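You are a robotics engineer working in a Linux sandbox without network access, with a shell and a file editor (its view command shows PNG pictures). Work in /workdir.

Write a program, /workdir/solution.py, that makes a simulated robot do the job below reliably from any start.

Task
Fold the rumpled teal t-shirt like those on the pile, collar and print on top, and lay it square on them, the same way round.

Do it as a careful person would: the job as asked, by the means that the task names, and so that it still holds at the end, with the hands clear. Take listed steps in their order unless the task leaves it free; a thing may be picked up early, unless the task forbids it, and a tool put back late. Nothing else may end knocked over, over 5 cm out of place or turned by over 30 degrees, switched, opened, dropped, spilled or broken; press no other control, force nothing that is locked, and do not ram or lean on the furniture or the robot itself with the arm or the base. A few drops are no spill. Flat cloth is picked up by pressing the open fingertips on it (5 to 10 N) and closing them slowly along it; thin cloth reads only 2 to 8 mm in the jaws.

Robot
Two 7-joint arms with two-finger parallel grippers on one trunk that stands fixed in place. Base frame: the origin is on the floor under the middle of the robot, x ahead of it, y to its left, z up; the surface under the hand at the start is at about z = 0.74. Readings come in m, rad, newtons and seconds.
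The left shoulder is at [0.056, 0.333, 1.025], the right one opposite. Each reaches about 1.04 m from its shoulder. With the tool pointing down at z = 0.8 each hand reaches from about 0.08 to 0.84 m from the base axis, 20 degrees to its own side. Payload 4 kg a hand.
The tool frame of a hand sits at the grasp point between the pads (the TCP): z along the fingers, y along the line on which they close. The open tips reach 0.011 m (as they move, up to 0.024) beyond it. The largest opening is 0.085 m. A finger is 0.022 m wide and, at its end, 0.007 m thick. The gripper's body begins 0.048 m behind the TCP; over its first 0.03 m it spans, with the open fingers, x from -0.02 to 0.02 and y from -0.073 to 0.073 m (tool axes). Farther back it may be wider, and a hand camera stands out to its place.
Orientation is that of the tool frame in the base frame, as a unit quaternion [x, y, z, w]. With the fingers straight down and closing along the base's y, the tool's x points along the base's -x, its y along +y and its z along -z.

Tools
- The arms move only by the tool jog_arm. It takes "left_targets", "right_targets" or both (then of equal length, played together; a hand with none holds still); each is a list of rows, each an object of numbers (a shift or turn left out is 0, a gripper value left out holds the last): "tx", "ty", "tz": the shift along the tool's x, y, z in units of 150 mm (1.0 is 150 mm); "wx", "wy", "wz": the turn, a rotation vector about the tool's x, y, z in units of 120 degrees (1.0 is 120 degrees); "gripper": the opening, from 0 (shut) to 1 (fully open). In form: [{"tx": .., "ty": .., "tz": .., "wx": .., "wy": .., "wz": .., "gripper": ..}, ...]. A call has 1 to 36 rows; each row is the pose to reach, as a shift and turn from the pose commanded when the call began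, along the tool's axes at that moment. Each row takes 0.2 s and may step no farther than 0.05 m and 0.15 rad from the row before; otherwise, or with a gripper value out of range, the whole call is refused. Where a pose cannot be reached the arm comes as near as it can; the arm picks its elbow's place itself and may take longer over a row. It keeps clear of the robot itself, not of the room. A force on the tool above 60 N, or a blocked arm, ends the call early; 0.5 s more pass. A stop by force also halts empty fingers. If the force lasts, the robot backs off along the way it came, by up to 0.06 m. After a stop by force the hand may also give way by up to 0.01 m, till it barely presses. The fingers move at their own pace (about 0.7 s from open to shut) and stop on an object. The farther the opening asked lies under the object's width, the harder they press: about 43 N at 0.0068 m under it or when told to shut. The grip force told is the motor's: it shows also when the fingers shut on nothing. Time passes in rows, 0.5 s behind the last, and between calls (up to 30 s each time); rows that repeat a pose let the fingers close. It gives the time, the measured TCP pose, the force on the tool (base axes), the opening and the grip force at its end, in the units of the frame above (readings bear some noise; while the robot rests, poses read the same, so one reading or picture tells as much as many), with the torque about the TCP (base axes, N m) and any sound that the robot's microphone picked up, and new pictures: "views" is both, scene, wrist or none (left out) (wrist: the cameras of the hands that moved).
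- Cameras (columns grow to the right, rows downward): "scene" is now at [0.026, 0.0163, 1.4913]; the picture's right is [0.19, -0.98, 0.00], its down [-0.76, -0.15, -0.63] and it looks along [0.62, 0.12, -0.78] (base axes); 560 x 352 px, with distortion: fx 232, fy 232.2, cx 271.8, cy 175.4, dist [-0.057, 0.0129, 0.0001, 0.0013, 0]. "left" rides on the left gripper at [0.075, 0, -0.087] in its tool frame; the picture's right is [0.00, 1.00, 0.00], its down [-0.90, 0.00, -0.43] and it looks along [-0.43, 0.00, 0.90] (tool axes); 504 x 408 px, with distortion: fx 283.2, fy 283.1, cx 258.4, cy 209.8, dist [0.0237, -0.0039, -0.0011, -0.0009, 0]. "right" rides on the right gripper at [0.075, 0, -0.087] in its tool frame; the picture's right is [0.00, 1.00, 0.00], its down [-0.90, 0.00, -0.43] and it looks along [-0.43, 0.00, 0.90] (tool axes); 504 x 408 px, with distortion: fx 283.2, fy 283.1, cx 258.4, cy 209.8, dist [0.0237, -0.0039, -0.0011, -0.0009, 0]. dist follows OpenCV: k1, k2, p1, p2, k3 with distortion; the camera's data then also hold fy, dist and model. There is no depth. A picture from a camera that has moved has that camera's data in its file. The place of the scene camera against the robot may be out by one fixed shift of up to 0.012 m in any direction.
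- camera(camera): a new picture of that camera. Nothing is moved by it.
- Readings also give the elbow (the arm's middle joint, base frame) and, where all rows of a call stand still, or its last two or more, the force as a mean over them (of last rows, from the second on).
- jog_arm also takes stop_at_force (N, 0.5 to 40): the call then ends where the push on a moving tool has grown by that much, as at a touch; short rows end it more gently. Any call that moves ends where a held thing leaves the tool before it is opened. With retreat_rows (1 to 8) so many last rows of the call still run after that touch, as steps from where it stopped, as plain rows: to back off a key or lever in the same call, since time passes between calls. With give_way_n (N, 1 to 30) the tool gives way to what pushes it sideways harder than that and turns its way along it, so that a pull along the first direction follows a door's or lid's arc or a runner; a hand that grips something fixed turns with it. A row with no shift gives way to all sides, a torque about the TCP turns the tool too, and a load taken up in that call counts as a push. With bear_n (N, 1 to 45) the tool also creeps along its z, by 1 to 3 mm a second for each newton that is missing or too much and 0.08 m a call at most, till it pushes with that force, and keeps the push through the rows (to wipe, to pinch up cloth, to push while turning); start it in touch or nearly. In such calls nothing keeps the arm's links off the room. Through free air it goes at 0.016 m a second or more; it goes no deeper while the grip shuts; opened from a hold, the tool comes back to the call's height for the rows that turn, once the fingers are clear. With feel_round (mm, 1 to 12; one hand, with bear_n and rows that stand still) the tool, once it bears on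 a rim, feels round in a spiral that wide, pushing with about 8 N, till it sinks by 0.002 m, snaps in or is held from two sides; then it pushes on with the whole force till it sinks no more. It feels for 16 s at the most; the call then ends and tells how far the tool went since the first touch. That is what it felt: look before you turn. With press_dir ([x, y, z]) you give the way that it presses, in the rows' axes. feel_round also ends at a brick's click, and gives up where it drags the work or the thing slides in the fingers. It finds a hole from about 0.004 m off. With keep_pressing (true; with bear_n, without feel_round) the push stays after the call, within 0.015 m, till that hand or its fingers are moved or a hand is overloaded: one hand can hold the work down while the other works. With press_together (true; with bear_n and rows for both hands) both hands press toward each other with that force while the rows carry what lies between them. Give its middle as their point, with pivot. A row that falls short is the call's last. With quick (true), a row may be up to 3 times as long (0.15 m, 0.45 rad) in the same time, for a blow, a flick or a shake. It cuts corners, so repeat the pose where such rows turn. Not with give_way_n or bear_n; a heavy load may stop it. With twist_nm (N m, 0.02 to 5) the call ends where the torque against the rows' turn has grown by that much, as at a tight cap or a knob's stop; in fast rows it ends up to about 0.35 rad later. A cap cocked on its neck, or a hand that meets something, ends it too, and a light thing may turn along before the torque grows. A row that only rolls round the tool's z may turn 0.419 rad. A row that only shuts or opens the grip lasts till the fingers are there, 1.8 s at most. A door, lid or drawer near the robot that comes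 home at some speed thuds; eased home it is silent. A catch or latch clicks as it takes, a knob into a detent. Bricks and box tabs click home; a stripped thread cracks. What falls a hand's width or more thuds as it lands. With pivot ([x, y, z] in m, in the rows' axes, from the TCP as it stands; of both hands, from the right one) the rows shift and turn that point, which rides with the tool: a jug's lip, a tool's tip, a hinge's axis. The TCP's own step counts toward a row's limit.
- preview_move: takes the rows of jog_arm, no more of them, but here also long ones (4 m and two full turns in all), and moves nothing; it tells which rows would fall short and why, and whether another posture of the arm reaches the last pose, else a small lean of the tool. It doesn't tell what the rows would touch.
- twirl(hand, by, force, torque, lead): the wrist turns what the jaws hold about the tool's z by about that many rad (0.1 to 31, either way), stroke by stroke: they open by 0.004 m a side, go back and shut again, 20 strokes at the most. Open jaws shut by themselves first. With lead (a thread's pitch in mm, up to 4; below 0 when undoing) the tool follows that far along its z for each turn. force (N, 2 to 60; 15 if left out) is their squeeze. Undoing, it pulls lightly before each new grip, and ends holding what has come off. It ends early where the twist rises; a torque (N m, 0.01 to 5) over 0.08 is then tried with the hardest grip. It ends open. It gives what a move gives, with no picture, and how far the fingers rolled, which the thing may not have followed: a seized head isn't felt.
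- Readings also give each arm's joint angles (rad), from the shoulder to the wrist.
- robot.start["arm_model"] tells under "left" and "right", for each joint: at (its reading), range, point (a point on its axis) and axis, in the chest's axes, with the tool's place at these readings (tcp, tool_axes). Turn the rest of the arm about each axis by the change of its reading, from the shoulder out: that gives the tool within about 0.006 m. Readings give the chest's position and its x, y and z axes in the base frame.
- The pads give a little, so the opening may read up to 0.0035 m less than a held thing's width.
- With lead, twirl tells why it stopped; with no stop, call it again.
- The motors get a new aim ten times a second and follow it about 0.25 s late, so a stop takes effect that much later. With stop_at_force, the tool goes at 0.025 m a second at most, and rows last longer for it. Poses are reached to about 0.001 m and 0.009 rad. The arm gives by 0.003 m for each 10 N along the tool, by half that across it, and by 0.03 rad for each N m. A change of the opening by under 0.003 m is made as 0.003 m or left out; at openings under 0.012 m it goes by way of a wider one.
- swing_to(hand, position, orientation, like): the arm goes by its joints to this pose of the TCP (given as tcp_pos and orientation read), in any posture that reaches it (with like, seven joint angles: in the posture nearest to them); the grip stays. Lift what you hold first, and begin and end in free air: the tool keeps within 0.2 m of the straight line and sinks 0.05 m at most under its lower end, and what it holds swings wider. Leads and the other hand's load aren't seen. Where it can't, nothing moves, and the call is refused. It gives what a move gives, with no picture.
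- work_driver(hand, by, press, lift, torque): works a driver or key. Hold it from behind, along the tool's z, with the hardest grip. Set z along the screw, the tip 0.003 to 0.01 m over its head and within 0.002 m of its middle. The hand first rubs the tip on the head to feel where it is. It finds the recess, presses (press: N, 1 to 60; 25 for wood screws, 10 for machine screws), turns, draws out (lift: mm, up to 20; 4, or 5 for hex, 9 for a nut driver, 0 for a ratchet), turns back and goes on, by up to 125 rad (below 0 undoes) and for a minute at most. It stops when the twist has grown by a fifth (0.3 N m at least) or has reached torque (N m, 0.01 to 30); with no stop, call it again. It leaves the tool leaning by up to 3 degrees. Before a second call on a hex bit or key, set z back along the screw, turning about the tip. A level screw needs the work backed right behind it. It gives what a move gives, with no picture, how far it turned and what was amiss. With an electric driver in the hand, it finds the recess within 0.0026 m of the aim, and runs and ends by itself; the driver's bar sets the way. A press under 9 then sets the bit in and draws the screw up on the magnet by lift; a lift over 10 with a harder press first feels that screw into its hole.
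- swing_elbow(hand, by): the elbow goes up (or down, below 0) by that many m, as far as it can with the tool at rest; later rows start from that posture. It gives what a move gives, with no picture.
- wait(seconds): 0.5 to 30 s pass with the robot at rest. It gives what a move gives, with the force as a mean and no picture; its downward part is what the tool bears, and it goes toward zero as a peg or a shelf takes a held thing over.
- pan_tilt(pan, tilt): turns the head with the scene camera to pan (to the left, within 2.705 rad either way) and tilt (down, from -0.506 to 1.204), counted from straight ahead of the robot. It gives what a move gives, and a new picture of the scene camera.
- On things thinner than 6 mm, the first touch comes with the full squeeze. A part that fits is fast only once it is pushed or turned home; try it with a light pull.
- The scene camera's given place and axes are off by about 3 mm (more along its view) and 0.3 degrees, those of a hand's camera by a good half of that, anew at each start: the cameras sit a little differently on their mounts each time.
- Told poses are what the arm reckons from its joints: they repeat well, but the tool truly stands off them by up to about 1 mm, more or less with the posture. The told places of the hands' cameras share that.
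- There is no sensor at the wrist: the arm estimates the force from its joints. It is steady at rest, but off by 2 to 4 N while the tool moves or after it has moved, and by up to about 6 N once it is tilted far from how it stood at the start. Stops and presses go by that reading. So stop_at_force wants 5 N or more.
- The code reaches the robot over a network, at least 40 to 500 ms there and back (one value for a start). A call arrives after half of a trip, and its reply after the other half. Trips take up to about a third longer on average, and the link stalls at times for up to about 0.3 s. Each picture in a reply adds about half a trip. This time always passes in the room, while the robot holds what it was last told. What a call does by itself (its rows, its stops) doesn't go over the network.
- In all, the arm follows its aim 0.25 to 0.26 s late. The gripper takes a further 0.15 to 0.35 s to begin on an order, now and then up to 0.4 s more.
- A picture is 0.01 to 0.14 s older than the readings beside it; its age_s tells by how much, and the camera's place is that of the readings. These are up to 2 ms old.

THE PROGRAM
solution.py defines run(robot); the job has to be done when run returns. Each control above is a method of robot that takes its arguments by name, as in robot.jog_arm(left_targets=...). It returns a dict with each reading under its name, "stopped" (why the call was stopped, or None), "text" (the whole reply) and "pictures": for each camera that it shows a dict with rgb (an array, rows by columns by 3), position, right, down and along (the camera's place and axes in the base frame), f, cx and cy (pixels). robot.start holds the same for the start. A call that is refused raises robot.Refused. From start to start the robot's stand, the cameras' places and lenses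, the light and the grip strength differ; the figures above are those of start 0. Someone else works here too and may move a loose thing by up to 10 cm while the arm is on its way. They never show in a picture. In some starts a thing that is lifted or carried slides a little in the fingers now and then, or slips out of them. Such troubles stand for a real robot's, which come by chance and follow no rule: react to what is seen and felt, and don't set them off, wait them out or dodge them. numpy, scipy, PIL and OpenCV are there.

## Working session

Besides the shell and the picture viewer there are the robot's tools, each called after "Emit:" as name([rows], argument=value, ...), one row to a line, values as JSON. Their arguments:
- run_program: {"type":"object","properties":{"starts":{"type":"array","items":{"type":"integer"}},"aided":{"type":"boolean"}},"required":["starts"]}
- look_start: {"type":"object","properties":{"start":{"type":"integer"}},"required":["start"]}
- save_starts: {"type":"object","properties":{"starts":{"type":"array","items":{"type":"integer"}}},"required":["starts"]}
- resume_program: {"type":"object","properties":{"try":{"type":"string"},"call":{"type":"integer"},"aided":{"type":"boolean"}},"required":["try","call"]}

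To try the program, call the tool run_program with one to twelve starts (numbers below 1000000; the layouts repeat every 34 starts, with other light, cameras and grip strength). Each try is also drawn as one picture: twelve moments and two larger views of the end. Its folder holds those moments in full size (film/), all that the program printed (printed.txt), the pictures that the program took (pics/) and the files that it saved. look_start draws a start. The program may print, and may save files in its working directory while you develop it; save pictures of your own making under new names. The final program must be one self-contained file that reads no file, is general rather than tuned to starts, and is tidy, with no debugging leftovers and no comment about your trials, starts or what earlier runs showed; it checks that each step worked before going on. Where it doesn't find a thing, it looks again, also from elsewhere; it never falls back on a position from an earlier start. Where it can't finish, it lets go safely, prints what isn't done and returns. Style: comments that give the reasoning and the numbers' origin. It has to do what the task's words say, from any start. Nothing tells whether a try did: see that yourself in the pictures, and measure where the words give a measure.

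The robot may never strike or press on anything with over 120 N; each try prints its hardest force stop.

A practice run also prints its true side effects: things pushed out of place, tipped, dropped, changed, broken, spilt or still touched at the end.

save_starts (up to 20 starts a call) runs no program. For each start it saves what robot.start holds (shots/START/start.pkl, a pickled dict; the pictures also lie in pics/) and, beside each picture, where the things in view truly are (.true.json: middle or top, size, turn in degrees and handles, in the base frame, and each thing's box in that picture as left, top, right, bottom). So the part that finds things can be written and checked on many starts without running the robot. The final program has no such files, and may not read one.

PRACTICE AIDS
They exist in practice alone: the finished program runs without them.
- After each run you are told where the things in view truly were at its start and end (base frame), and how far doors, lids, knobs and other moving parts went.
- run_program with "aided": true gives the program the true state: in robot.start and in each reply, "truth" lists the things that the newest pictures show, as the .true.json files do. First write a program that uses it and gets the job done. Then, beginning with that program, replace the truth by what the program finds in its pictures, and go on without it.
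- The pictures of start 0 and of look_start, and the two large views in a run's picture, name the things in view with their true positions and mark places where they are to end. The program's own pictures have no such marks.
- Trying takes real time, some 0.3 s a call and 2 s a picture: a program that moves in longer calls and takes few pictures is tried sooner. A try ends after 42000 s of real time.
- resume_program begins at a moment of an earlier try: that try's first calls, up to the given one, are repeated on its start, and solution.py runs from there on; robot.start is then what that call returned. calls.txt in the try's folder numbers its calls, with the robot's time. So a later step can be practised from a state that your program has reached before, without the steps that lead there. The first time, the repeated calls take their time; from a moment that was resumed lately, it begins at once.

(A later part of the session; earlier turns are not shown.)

View /workdir/dev/m0.png

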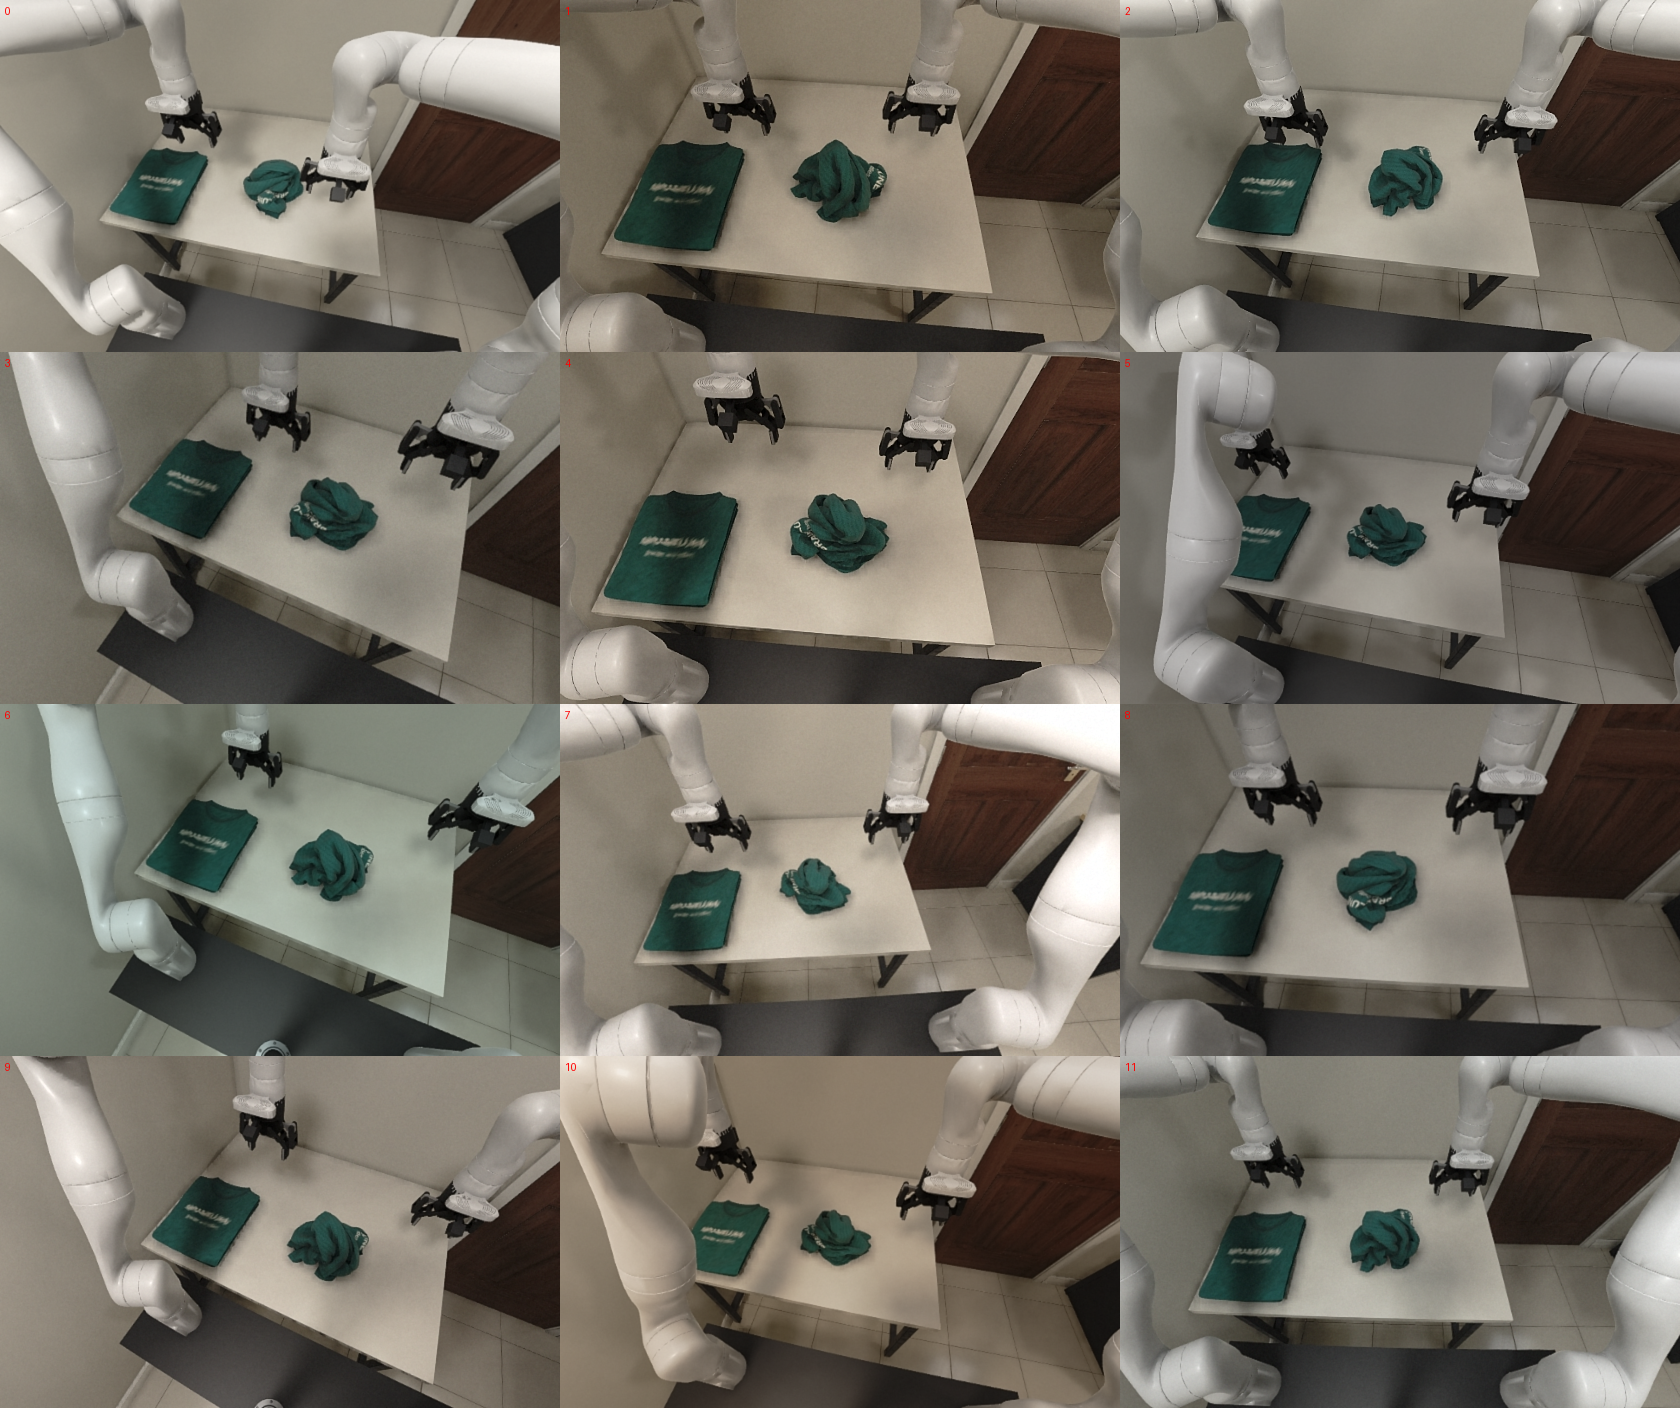

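View /workdir/dev/m1.png

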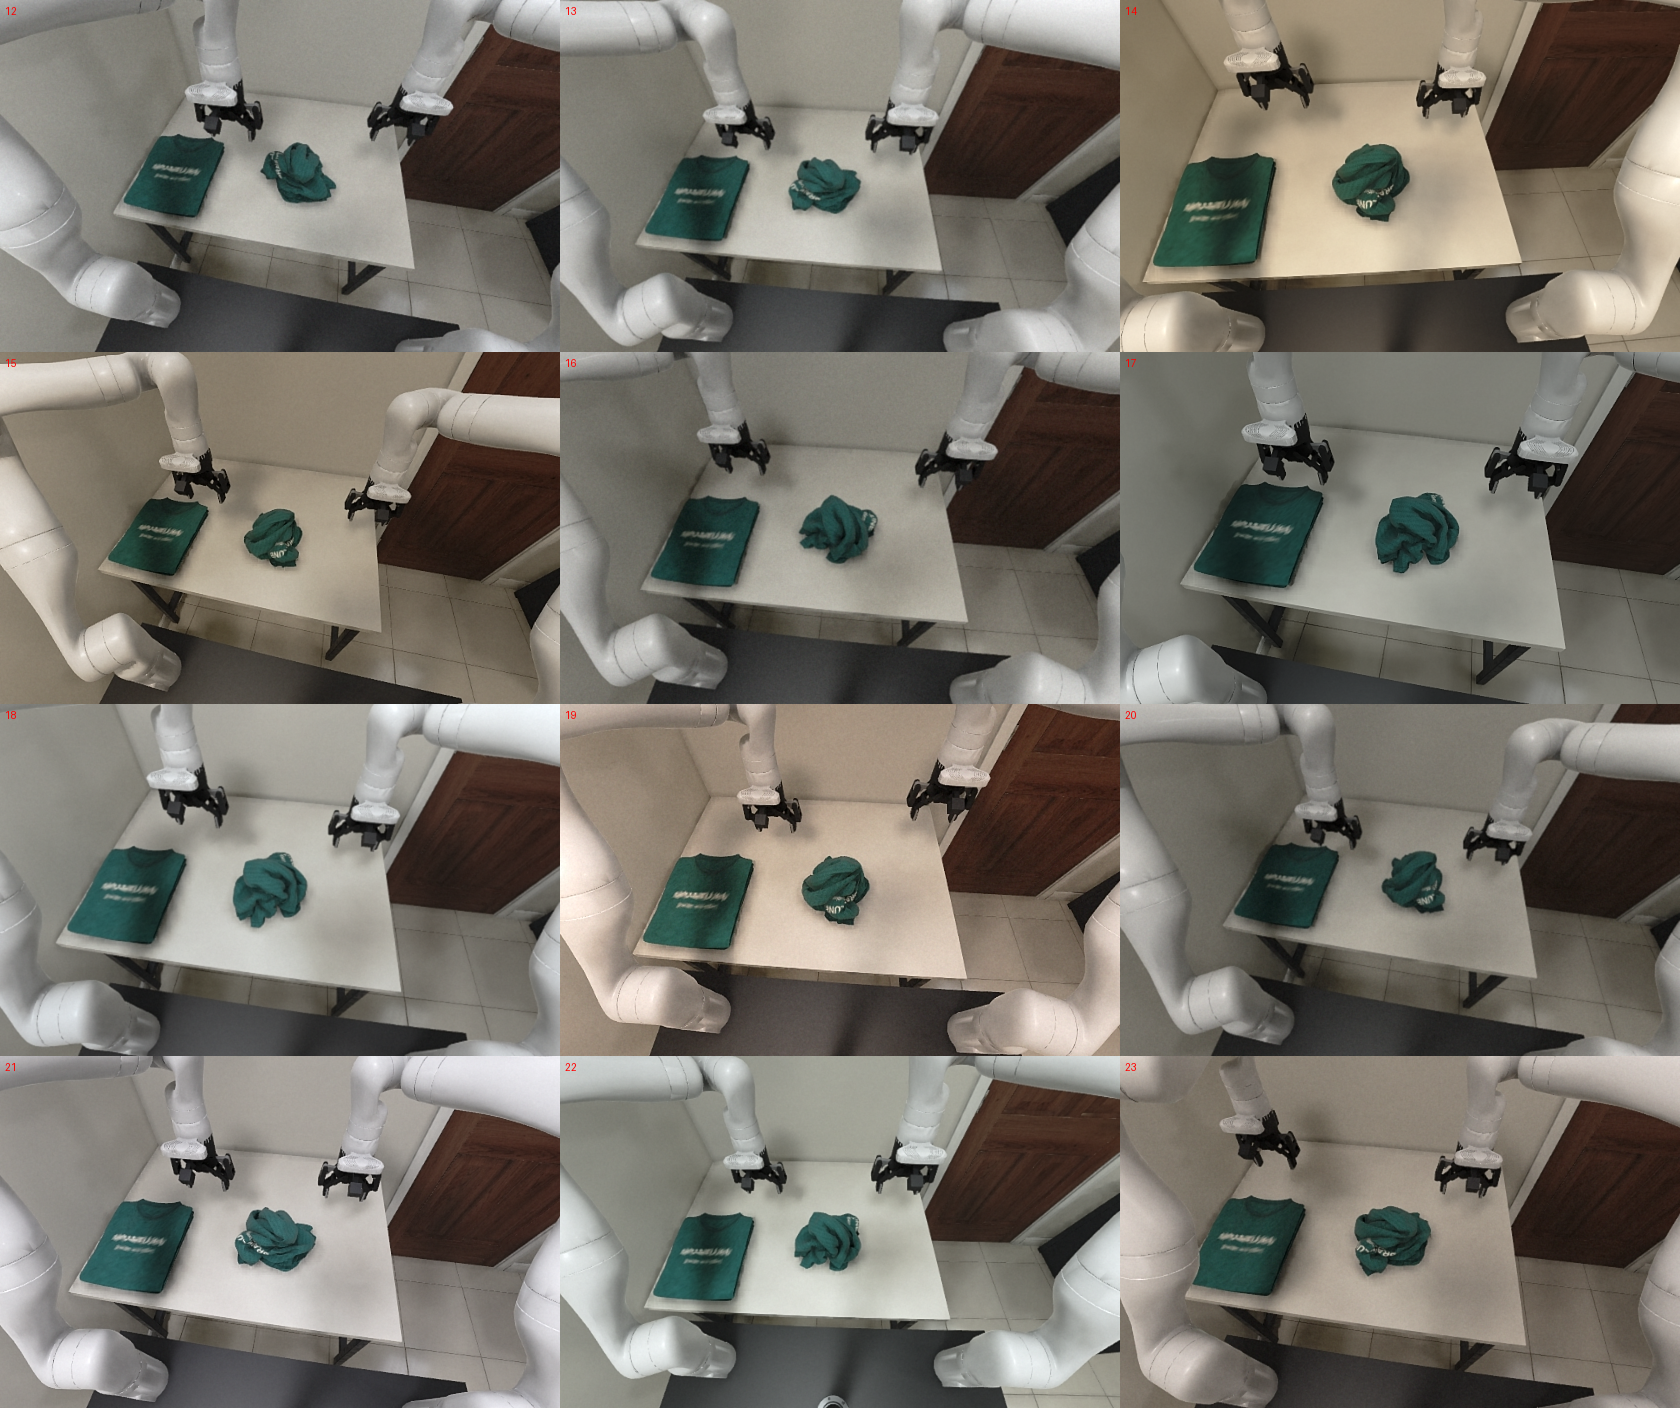

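View /workdir/dev/m2.png

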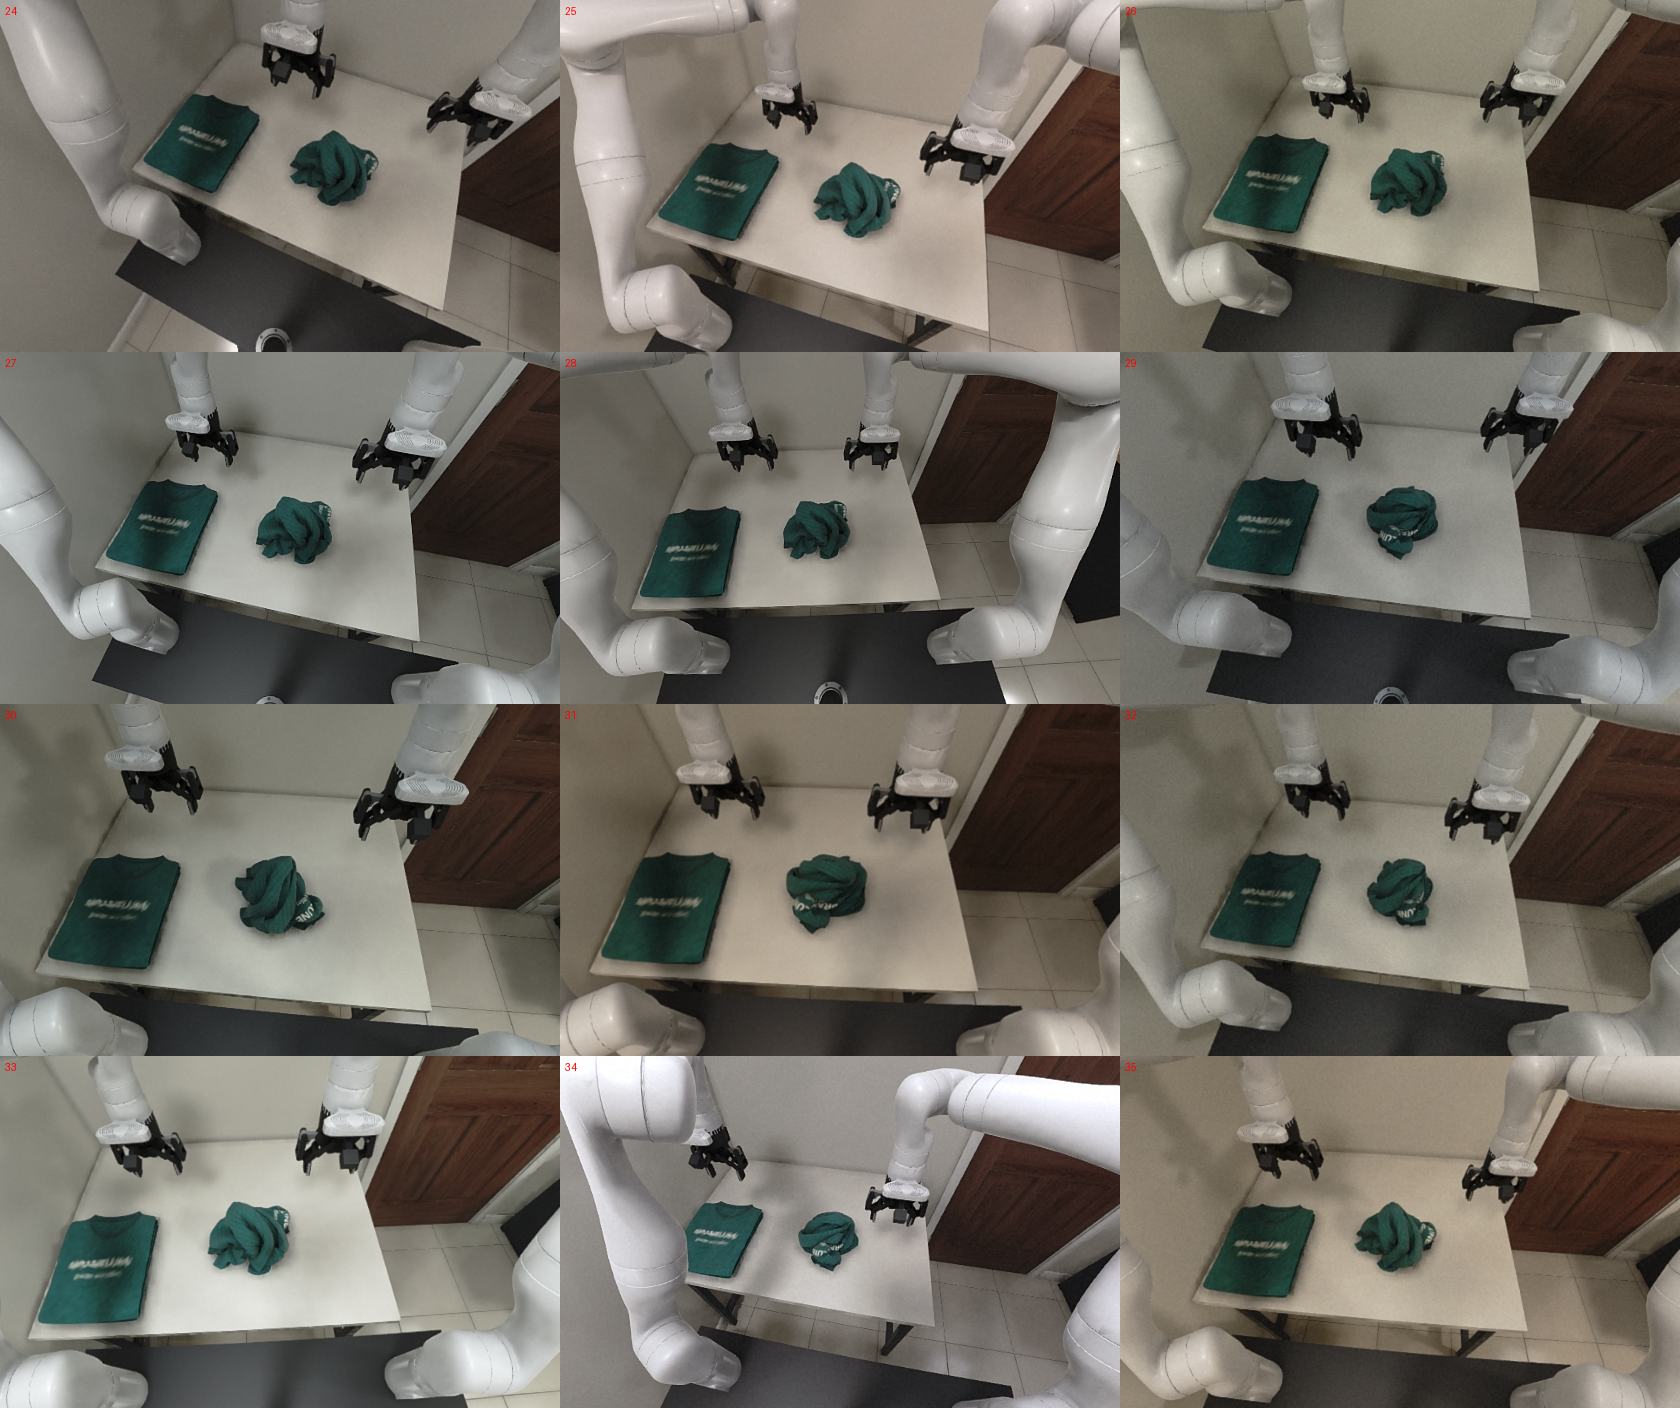

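```bash
cd /workdir; cat > dev/cam.py <<'EOF'
import numpy as np, cv2, json, pickle
from PIL import Image
def project(p, P):
    P=np.asarray(P,float); d=P-np.asarray(p['position'])
    x=d@np.asarray(p['right']); y=d@np.asarray(p['down']); z=d@np.asarray(p['along'])
    z=np.where(z>1e-3,z,1e-3)
    x=x/z; y=y/z
    k1,k2,p1,p2,k3=p['dist']; r2=x*x+y*y
    rad=1+k1*r2+k2*r2**2+k3*r2**3
    xd=x*rad+2*p1*x*y+p2*(r2+2*x*x); yd=y*rad+p1*(r2+2*y*y)+2*p2*x*y
    return np.stack([p['f']*xd+p['cx'],p['fy']*yd+p['cy']],-1)
def ray(p,uv):
    uv=np.asarray(uv,float).reshape(-1,1,2)
    K=np.array([[p['f'],0,p['cx']],[0,p['fy'],p['cy']],[0,0,1]])
    n=cv2.undistortPoints(uv,K,np.asarray(p['dist'],float)).reshape(-1,2)
    return n[:,:1]*np.asarray(p['right'])+n[:,1:]*np.asarray(p['down'])+np.asarray(p['along'])
def onplane(p,uv,z):
    r=ray(p,uv); o=np.asarray(p['position'])
    return o+r*((z-o[2])/r[:,2:])
def topview(p,z=0.74,x0=0.1,x1=1.2,y0=-0.7,y1=0.9,res=0.002):
    xs=np.arange(x1,x0,-res); ys=np.arange(y1,y0,-res)
    X,Y=np.meshgrid(xs,ys,indexing='ij')
    uv=project(p,np.stack([X,Y,np.full_like(X,z)],-1)).astype(np.float32)
    return cv2.remap(p['rgb'],uv[...,0],uv[...,1],cv2.INTER_CUBIC)
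def grid(im,x1=1.2,y1=0.9,res=0.002,step=0.1):
    im=im.copy()
    for x in np.arange(-0.5,1.5,step):
        r=int(round((x1-x)/res))
        if 0<=r<im.shape[0]:
            im[r,::4]=(255,255,0); cv2.putText(im,f'{x:.1f}',(0,r-2),0,0.35,(255,0,0))
    for y in np.arange(-1,1.5,step):
        c=int(round((y1-y)/res))
        if 0<=c<im.shape[1]:
            im[::4,c]=(255,255,0); cv2.putText(im,f'{y:.1f}',(c+1,10),0,0.35,(255,0,0))
    return im
def load(path):
    p=json.load(open(path.replace('.png','.json'))); p['rgb']=np.array(Image.open(path).convert('RGB')); return p
EOF
cd dev; python3 -c "
from cam import *
ims=[grid(topview(load(f'../shots/{s}/pics/000_scene.png'))) for s in (0,1,4,7)]
Image.fromarray(np.vstack([np.hstack(ims[:2]),np.hstack(ims[2:])])).save('t.png')
for s in range(34):
    p=load(f'../shots/{s}/pics/000_scene.png'); q=load(f'../shots/{s}/pics/000_left.png'); print(s,p['position'],p['f'],p['rgb'].shape,q['f'],q['rgb'].shape)
"
```

```text
0 [0.026, 0.0163, 1.4913] 232.0 (352, 560, 3) 283.2 (408, 504, 3)
1 [0.0232, 0.0075, 1.4863] 304.1 (352, 560, 3) 283.2 (408, 504, 3)
2 [0.0253, 0.0094, 1.4889] 273.5 (352, 560, 3) 283.2 (408, 504, 3)
3 [0.0114, 0.0314, 1.4807] 289.5 (352, 560, 3) 283.2 (408, 504, 3)
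4 [0.0205, 0.0056, 1.4832] 304.6 (352, 560, 3) 283.2 (408, 504, 3)
5 [0.0257, 0.0152, 1.4905] 263.7 (352, 560, 3) 283.2 (408, 504, 3)
6 [0.011, 0.0282, 1.4791] 262.3 (352, 560, 3) 283.2 (408, 504, 3)
7 [0.0273, -0.0043, 1.4911] 229.2 (352, 560, 3) 283.2 (408, 504, 3)
8 [0.0238, 0.0047, 1.4867] 303.3 (352, 560, 3) 283.2 (408, 504, 3)
9 [0.0126, 0.0332, 1.4825] 243.4 (352, 560, 3) 283.2 (408, 504, 3)
10 [0.0259, 0.0169, 1.4913] 232.3 (352, 560, 3) 283.2 (408, 504, 3)
11 [0.0244, 0.0019, 1.4873] 248.8 (352, 560, 3) 283.2 (408, 504, 3)
12 [0.0225, 0.0144, 1.4865] 244.8 (352, 560, 3) 283.2 (408, 504, 3)
13 [0.0244, 0.0062, 1.4875] 236.0 (352, 560, 3) 283.2 (408, 504, 3)
14 [0.0197, -0.0046, 1.4822] 281.2 (352, 560, 3) 283.2 (408, 504, 3)
15 [0.0259, 0.0179, 1.4917] 238.7 (352, 560, 3) 283.2 (408, 504, 3)
16 [0.023, 0.008, 1.4861] 256.2 (352, 560, 3) 283.2 (408, 504, 3)
17 [0.0243, 0.0136, 1.4884] 311.4 (352, 560, 3) 283.2 (408, 504, 3)
18 [0.023, 0.0103, 1.4864] 270.9 (352, 560, 3) 283.2 (408, 504, 3)
19 [0.0216, 0.0051, 1.4842] 253.5 (352, 560, 3) 283.2 (408, 504, 3)
20 [0.0246, 0.0137, 1.4888] 254.7 (352, 560, 3) 283.2 (408, 504, 3)
21 [0.0234, 0.0112, 1.487] 264.5 (352, 560, 3) 283.2 (408, 504, 3)
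22 [0.0214, 0.0025, 1.4839] 229.2 (352, 560, 3) 283.2 (408, 504, 3)
23 [0.0233, 0.0113, 1.4869] 282.0 (352, 560, 3) 283.2 (408, 504, 3)
24 [0.0076, 0.0298, 1.4766] 257.7 (352, 560, 3) 283.2 (408, 504, 3)
25 [0.0239, 0.0239, 1.491] 278.2 (352, 560, 3) 283.2 (408, 504, 3)
26 [0.0189, 0.0138, 1.4824] 260.0 (352, 560, 3) 283.2 (408, 504, 3)
27 [0.0174, 0.0169, 1.4816] 255.3 (352, 560, 3) 283.2 (408, 504, 3)
28 [0.02, -0.003, 1.4823] 230.5 (352, 560, 3) 283.2 (408, 504, 3)
29 [0.0153, 0.0087, 1.4782] 257.0 (352, 560, 3) 283.2 (408, 504, 3)
30 [0.0224, 0.0068, 1.4853] 294.5 (352, 560, 3) 283.2 (408, 504, 3)
31 [0.021, 0.0034, 1.4835] 291.0 (352, 560, 3) 283.2 (408, 504, 3)
32 [0.0208, 0.0095, 1.4838] 248.2 (352, 560, 3) 283.2 (408, 504, 3)
33 [0.0194, -0.0045, 1.4818] 277.7 (352, 560, 3) 283.2 (408, 504, 3)
```

View /workdir/dev/t.png

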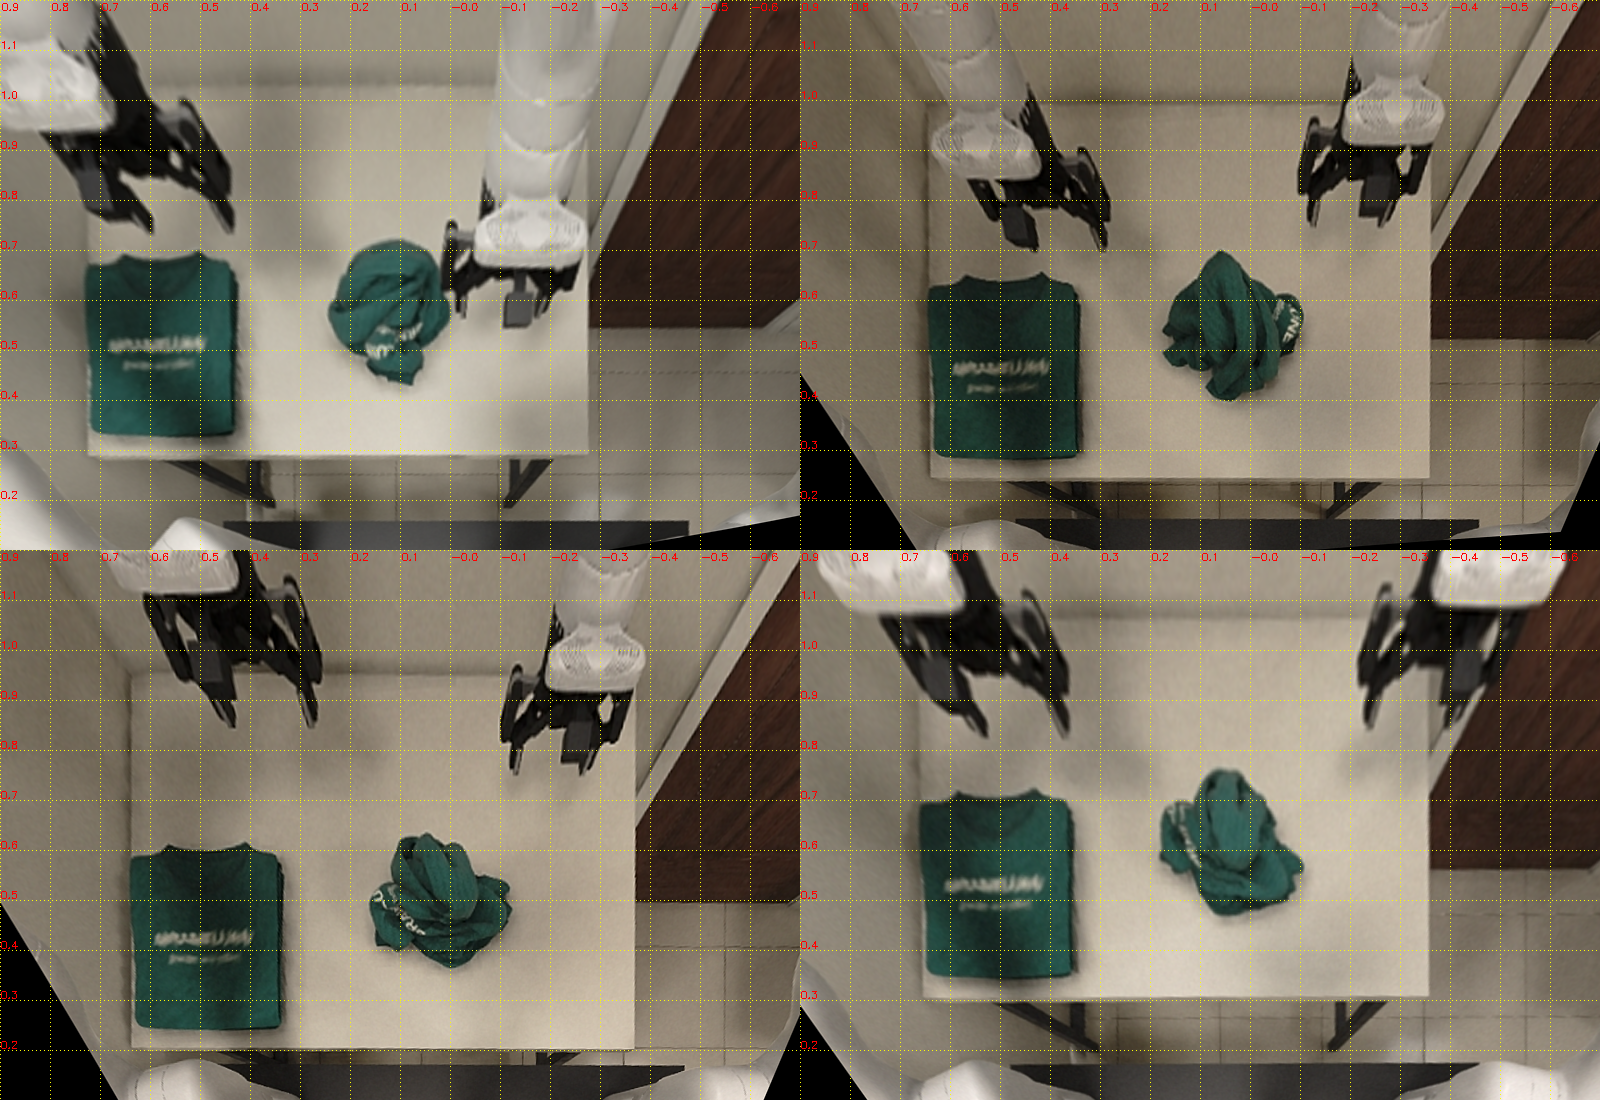

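```bash
cd /workdir; cat > dev/lib0.py <<'EOF'
import time, math, json, pickle
import numpy as np, cv2
from scipy.spatial.transform import Rotation as Rot, Slerp

DOWN = np.array([[-1.,0,0],[0,1,0],[0,0,-1]])
def rz(a): return Rot.from_rotvec([0,0,a]).as_matrix()
def rv(v): return Rot.from_rotvec(v).as_matrix()
def tool(yaw=0., lean=0., toward=0.):
    """fingers down, turned by yaw, then leaning so that they point toward the heading `toward`"""
    return rv(lean*np.array([math.sin(toward),-math.cos(toward),0]))@rz(yaw)@DOWN
class Bot:
    def __init__(s, robot):
        s.r=robot; s.last=dict(robot.start); s.t0=time.time()
        s.cmd={h:s.meas(h) for h in ('left','right')}
        s.grip={h:min(1.,s.last[h+'_opening']/0.085) for h in ('left','right')}
    def meas(s,h):
        return np.array(s.last[h+'_tcp_pos'],float), Rot.from_quat(s.last[h+'_orientation']).as_matrix()
    def took(s,rep,tag=''):
        s.last.update(rep)
        L=s.last
        print(f"[{L['clock']:.1f} | {time.time()-s.t0:.0f}] {tag} L{L['left_tcp_pos']} F{L['left_wrist_force']} o{L['left_opening']} R{L['right_tcp_pos']} F{L['right_wrist_force']} o{L['right_opening']} {rep.get('stopped') or ''}",flush=True)
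        return rep
    def rows(s,h,poses):
        p0,R0=s.cmd[h]; out=[]
        for p,R,g in poses:
            t=R0.T@(p-p0)/0.15; w=Rot.from_matrix(R0.T@R).as_rotvec()/(2*math.pi/3)
            out.append(dict(tx=float(t[0]),ty=float(t[1]),tz=float(t[2]),wx=float(w[0]),wy=float(w[1]),wz=float(w[2]),gripper=float(np.clip(g,0,1))))
        return out
    def play(s,paths,tag='',**kw):
        n=len(next(iter(paths.values())))
        views=kw.pop('views',None)
        for i in range(0,n,36):
            a={h+'_targets':s.rows(h,P[i:i+36]) for h,P in paths.items()}
            if views and i+36>=n: a['views']=views
            rep=s.took(s.r.jog_arm(**a,**kw),tag)
            for h,P in paths.items():
                p,R,g=P[i:i+36][-1]; s.grip[h]=g
                pm,Rm=s.meas(h)
                off=np.linalg.norm(pm-p); ang=Rot.from_matrix(Rm.T@R).magnitude()
                if rep.get('stopped') or 'bear_n' in kw or off>0.004 or ang>0.03:
                    s.cmd[h]=(pm,Rm)
                    if 'bear_n' not in kw and 'stop_at_force' not in kw: print('   off',h,round(off,4),round(ang,3),rep['text'][:300].replace('\n','; '))
                else: s.cmd[h]=(p,R)
            if rep.get('stopped'): break
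        return rep
    def go(s,left=None,right=None,step=0.045,turn=0.135,tag='',hold=0,**kw):
        """left/right: list of (pos,R,grip) waypoints, None entries keep"""
        W={h:(w if isinstance(w,list) else [w]) for h,w in (('left',left),('right',right)) if w is not None}
        cur={h:(*s.cmd[h],s.grip[h]) for h in W}; paths={h:[] for h in W}
        for k in range(len(next(iter(W.values())))):
            n=1; tgt={}
            for h in W:
                w=list(W[h][k])+[None]*3
                p=cur[h][0] if w[0] is None else np.array(w[0],float); R=cur[h][1] if w[1] is None else w[1]; g=cur[h][2] if w[2] is None else w[2]
                tgt[h]=(p,R,g)
                n=max(n,math.ceil(np.linalg.norm(p-cur[h][0])/step),math.ceil(Rot.from_matrix(cur[h][1].T@R).magnitude()/turn))
            for h in W:
                p0,R0,g0=cur[h]; p,R,g=tgt[h]; w=Rot.from_matrix(R0.T@R).as_rotvec()
                for i in range(1,n+1):
                    u=i/n; paths[h].append((p0+(p-p0)*u,R0@rv(w*u),g0+(g-g0)*u))
            cur=tgt
        for h in W: paths[h]+= [paths[h][-1]]*hold
        return s.play(paths,tag,**kw)
    def truth(s):
        for t in s.last.get('truth') or []:
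            if 'corners' in t: print('   TRUTH',t)
EOF
cat > dev/e1.py <<'EOF'
def run(robot):
    b=Bot(robot)
    print(type(robot), [m for m in dir(robot) if not m.startswith('_')])
    T=[t for t in robot.start['truth'] if 'corners' in t][0]; print(robot.start['truth'])
    c=np.array(T['centre'])
    b.go(left=((0.35,0.40,1.15),tool()),right=((c[0],c[1],0.95),tool()),tag='above',views='both'); b.truth()
    r=b.go(right=((c[0],c[1],0.80),),tag='down'); print(r['text'])
    r=b.go(right=(None,None,0),tag='close',views='both'); print(r['text']); b.truth()
    b.go(right=((c[0],c[1],1.2),),tag='up',views='both'); b.truth()
    b.took(robot.pan_tilt(pan=0,tilt=0.5),'pan')
    r=b.go(right=((0.55,-0.05,1.55),tool(0,math.pi/2,0.5)),tag='up',views='both'); b.truth(); print(r['text'])
    r=b.took(robot.wait(seconds=1),'wait'); print(r['text'])
    b.took(robot.camera(camera='scene'),'cam'); b.truth()
    b.took(robot.pan_tilt(pan=1.2,tilt=0.6),'pan')
    b.took(robot.pan_tilt(pan=-1.2,tilt=0.6),'pan')
EOF
cat dev/lib0.py dev/e1.py > solution.py
```

```text
(no output)
```

Emit:
run_program(starts=[1], aided=true)

```text
start 1: the program ran to its end; ended at 27 s after 10 calls; force stops 0; side effects: crew shirt is still touched; picture: runs/004_start1/film.png
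truly, at the start (base frame, m): teal t-shirt middle [0.512, 0.024, 0.781], its own corners (two of the hem, then the upper outer ends) [[0.489, 0.165, 0.742], [0.528, 0.031, 0.741], [0.404, 0.066, 0.743], [0.55, 0.121, 0.741]], the middle of its top edge [0.566, -0.105, 0.749], 13% lying open; folded teal t-shirt middle [0.454, 0.466, 0.769], turned -89.0 degrees; folded teal t-shirt middle [0.459, 0.472, 0.75], turned -91.0 degrees
truly, at the end (base frame, m): teal t-shirt middle [0.601, -0.03, 1.429], its own corners (two of the hem, then the upper outer ends) [[0.65, -0.003, 1.328], [0.617, -0.031, 1.455], [0.539, -0.039, 1.262], [0.653, 0.019, 1.234]], the middle of its top edge [0.664, -0.084, 1.267], 8% lying open; folded teal t-shirt middle [0.454, 0.466, 0.769], turned -89.0 degrees; folded teal t-shirt middle [0.459, 0.472, 0.75], turned -91.0 degrees

left_tcp_pos: [0.3496, 0.4001, 1.1502]
left_orientation: [0.0, 1.0, 0.0, 0.001]
left_wrist_force: [-1.2, -1.8, 2.0]
left_torque: [0.26, -0.14, 0.08]
left_opening: 0.0851
left_grasp_force: 0.1
left_joint angles: [-1.648, 0.278, -1.766, 1.538, 0.274, 1.655, 3.039]
left_elbow: [0.0391, 0.4381, 1.4307]
right_tcp_pos: [0.5488, -0.0496, 1.5496]
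right_orientation: [0.001, 0.71, 0.335, 0.619]
right_wrist_force: [-1.5, 0.6, -4.9]
right_torque: [-0.21, -0.3, -0.18]
right_opening: 0.0099
right_grasp_force: 33.5
right_joint angles: [0.557, -0.098, 0.009, 1.316, 0.152, 0.365, 2.503]
right_elbow: [0.028, -0.3561, 1.444]
right joints allow a turn about the tool's z of: [6.283, -1.222]
chest position: [0.0, -0.0001, 1.025]
chest axes: [[1.0, 0.0, 0.0], [0.0, 1.0, 0.0], [0.0, 0.0, 1.0]]
head pan, tilt: [0.0, 0.499]
[20.5 | 872] wait L[0.3496, 0.4001, 1.1502] F[-1.2, -1.8, 2.1] o0.0851 R[0.5491, -0.0494, 1.5495] F[-1.3, 1.9, -5.3] o0.0099 
clock: 20.5
left_tcp_pos: [0.3496, 0.4001, 1.1502]
left_orientation: [0.0, 1.0, 0.0, 0.001]
left_wrist_force: [-1.2, -1.8, 2.1]
left_mean force: [-1.27, -1.8, 2.09]
left_torque: [0.25, -0.15, 0.09]
left_opening: 0.0851
left_grasp_force: 0.1
left_joint angles: [-1.648, 0.278, -1.766, 1.538, 0.274, 1.655, 3.039]
left_elbow: [0.0391, 0.4381, 1.4307]
right_tcp_pos: [0.5491, -0.0494, 1.5495]
right_orientation: [0.004, 0.707, 0.336, 0.622]
right_wrist_force: [-1.3, 1.9, -5.3]
right_mean force: [-1.29, 1.92, -5.33]
right_torque: [-0.09, -0.38, -0.43]
right_opening: 0.0099
right_grasp_force: 33.4
right_joint angles: [0.548, -0.099, -0.003, 1.325, 0.173, 0.349, 2.478]
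right_elbow: [0.027, -0.356, 1.444]
chest position: [0.0, -0.0001, 1.025]
chest axes: [[1.0, 0.0, 0.0], [0.0, 1.0, 0.0], [0.0, 0.0, 1.0]]
head pan, tilt: [0.0, 0.499]
[20.5 | 889] cam L[0.3496, 0.4001, 1.1502] F[-1.2, -1.8, 2.1] o0.0851 R[0.5491, -0.0494, 1.5495] F[-1.3, 1.9, -5.3] o0.0099 
   TRUTH {'name': 'teal t-shirt', 'centre': [0.601, -0.031, 1.429], 'corners': [[0.498, -0.055, 1.523], [0.632, -0.106, 1.312], [0.737, -0.06, 1.281], [0.602, 0.091, 1.353]], 'top_z': 1.619, 'own_corners': [[0.65, -0.003, 1.328], [0.617, -0.031, 1.455], [0.539, -0.04, 1.262], [0.654, 0.019, 1.234]], 'lies_open': 0.08, 'neck': [0.664, -0.084, 1.267]}
[23.2 | 998] pan L[0.3496, 0.4001, 1.1502] F[-1.3, -1.8, 2.1] o0.0851 R[0.5491, -0.0494, 1.5496] F[-1.3, 2.0, -5.4] o0.0099 
[26.4 | 1250] pan L[0.3496, 0.4001, 1.1502] F[-1.3, -1.9, 2.1] o0.0851 R[0.5491, -0.0494, 1.5496] F[-1.4, 2.0, -5.3] o0.0099
```

```bash
cd /workdir; cat runs/004_start1/printed.txt | grep -v "^left_\|^right_\|^chest\|^head\|^clock"; cat runs/004_start1/calls.txt | cut -c1-200; ls -R runs/004_start1
```

```text
<class '__main__.Robot'> ['Refused', 'start']
[{'name': 'teal t-shirt', 'centre': [0.512, 0.024, 0.781], 'corners': [[0.403, -0.008, 0.771], [0.573, -0.103, 0.742], [0.625, 0.061, 0.751], [0.486, 0.167, 0.753]], 'top_z': 0.881, 'own_corners': [[0.489, 0.165, 0.742], [0.528, 0.031, 0.741], [0.404, 0.066, 0.743], [0.55, 0.121, 0.741]], 'lies_open': 0.13, 'neck': [0.566, -0.105, 0.749]}, {'name': 'folded teal t-shirt', 'centre': [0.454, 0.466, 0.769], 'size': [0.286, 0.372, 0.02], 'yaw': -89.0, 'tilt': 0, 'foot_top_z': [0.76, 0.779]}, {'name': 'folded teal t-shirt', 'centre': [0.459, 0.472, 0.75], 'size': [0.286, 0.372, 0.02], 'yaw': -91.0, 'tilt': 0, 'foot_top_z': [0.74, 0.76]}]
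[2.7 | 13] above L[0.3503, 0.4002, 1.1509] F[-1.2, -0.6, 2.6] o0.0851 R[0.512, 0.0245, 0.9501] F[-0.1, -1.7, 0.4] o0.0851 
   TRUTH {'name': 'teal t-shirt', 'centre': [0.512, 0.024, 0.781], 'corners': [[0.403, -0.008, 0.771], [0.573, -0.103, 0.742], [0.625, 0.061, 0.751], [0.486, 0.167, 0.753]], 'top_z': 0.881, 'own_corners': [[0.489, 0.165, 0.742], [0.528, 0.031, 0.741], [0.404, 0.066, 0.743], [0.55, 0.121, 0.741]], 'lies_open': 0.13, 'neck': [0.566, -0.105, 0.749]}
[5.0 | 46] down L[0.3502, 0.4001, 1.1504] F[-1.1, -0.9, 3.8] o0.0851 R[0.512, 0.0244, 0.8006] F[-0.5, -1.1, 3.2] o0.0851 
right joints allow a turn about the tool's z of: [6.109, -1.222]
[8.0 | 225] close L[0.3503, 0.4001, 1.1504] F[-1.0, -1.0, 3.8] o0.0851 R[0.512, 0.0236, 0.8013] F[1.0, -0.1, 3.5] o0.0108 
right joints allow a turn about the tool's z of: [6.109, -1.222]
   TRUTH {'name': 'teal t-shirt', 'centre': [0.509, 0.025, 0.768], 'corners': [[0.402, -0.007, 0.773], [0.563, -0.11, 0.749], [0.63, 0.045, 0.741], [0.486, 0.169, 0.753]], 'top_z': 0.848, 'own_corners': [[0.489, 0.167, 0.742], [0.531, 0.035, 0.741], [0.402, 0.065, 0.742], [0.551, 0.122, 0.741]], 'lies_open': 0.13, 'neck': [0.563, -0.11, 0.749]}
[12.8 | 516] up L[0.3494, 0.4001, 1.1503] F[-0.8, -1.2, 3.0] o0.0851 R[0.5107, 0.023, 1.1651] F[0.1, -0.1, -1.5] o0.0103 
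   off right 0.0349 0.008 clock: 12.8; left_tcp_pos: [0.3494, 0.4001, 1.1503]; left_orientation: [0.0, 1.0, 0.0, 0.001]; left_wrist_force: [-0.8, -1.2, 3.0]; left_torque: [0.23, -0.08, 0.09]; left_opening: 0.0851; left_grasp_force: 0.0; left_joint angles: [-1.651, 0.278, -1.768, 1.538, 0.274, 1.656, 3.039]; left_elbow: [0.0382, 0.43
   TRUTH {'name': 'teal t-shirt', 'centre': [0.5, 0.018, 1.02], 'corners': [[0.394, 0.042, 1.086], [0.416, -0.061, 0.898], [0.585, -0.027, 0.837], [0.592, 0.093, 0.83]], 'top_z': 1.211, 'own_corners': [[0.452, 0.036, 0.911], [0.504, 0.007, 1.041], [0.427, -0.016, 0.881], [0.486, 0.072, 0.796]], 'lies_open': 0.08, 'neck': [0.588, -0.017, 0.836]}
[14.8 | 609] pan L[0.3494, 0.4001, 1.1503] F[-0.8, -1.2, 3.0] o0.0851 R[0.5107, 0.023, 1.1651] F[0.0, -0.2, -1.5] o0.0103 
[18.2 | 775] up L[0.3496, 0.4001, 1.1502] F[-1.2, -1.8, 2.0] o0.0851 R[0.5488, -0.0496, 1.5496] F[-1.5, 0.6, -4.9] o0.0099 
   TRUTH {'name': 'teal t-shirt', 'centre': [0.605, -0.032, 1.429], 'corners': [[0.498, -0.055, 1.523], [0.642, -0.11, 1.315], [0.749, -0.06, 1.287], [0.603, 0.086, 1.35]], 'top_z': 1.619, 'own_corners': [[0.658, -0.002, 1.33], [0.619, -0.031, 1.456], [0.552, -0.043, 1.26], [0.666, 0.016, 1.234]], 'lies_open': 0.09, 'neck': [0.677, -0.088, 1.271]}
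right joints allow a turn about the tool's z of: [6.283, -1.222]
[20.5 | 872] wait L[0.3496, 0.4001, 1.1502] F[-1.2, -1.8, 2.1] o0.0851 R[0.5491, -0.0494, 1.5495] F[-1.3, 1.9, -5.3] o0.0099 
[20.5 | 889] cam L[0.3496, 0.4001, 1.1502] F[-1.2, -1.8, 2.1] o0.0851 R[0.5491, -0.0494, 1.5495] F[-1.3, 1.9, -5.3] o0.0099 
   TRUTH {'name': 'teal t-shirt', 'centre': [0.601, -0.031, 1.429], 'corners': [[0.498, -0.055, 1.523], [0.632, -0.106, 1.312], [0.737, -0.06, 1.281], [0.602, 0.091, 1.353]], 'top_z': 1.619, 'own_corners': [[0.65, -0.003, 1.328], [0.617, -0.031, 1.455], [0.539, -0.04, 1.262], [0.654, 0.019, 1.234]], 'lies_open': 0.08, 'neck': [0.664, -0.084, 1.267]}
[23.2 | 998] pan L[0.3496, 0.4001, 1.1502] F[-1.3, -1.8, 2.1] o0.0851 R[0.5491, -0.0494, 1.5496] F[-1.3, 2.0, -5.4] o0.0099 
[26.4 | 1250] pan L[0.3496, 0.4001, 1.1502] F[-1.3, -1.9, 2.1] o0.0851 R[0.5491, -0.0494, 1.5496] F[-1.4, 2.0, -5.3] o0.0099 
1 2.7 s jog_arm
2 5.0 s jog_arm
3 8.0 s jog_arm
4 12.8 s jog_arm
5 14.8 s pan_tilt
6 18.2 s jog_arm
7 20.5 s wait
8 20.9 s camera
9 23.2 s pan_tilt
10 26.4 s pan_tilt
runs/004_start1:
calls.txt
film
film.png
pics
printed.txt
solution.py

runs/004_start1/film:
00_0s.png
01_3s.png
02_8s.png
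03_8s.png
04_13s.png
05_15s.png
06_18s.png
07_21s.png
08_23s.png
09_23s.png
10_26s.png
11_27s.png

runs/004_start1/pics:
000_left.json
000_left.png
000_right.json
000_right.png
000_scene.json
000_scene.png
001_left.json
001_left.png
001_right.json
001_right.png
001_scene.json
001_scene.png
003_right.json
003_right.png
003_scene.json
003_scene.png
004_right.json
004_right.png
004_scene.json
004_scene.png
005_scene.json
005_scene.png
006_right.json
006_right.png
006_scene.json
006_scene.png
008_scene.json
008_scene.png
009_scene.json
009_scene.png
010_scene.json
010_scene.png
```

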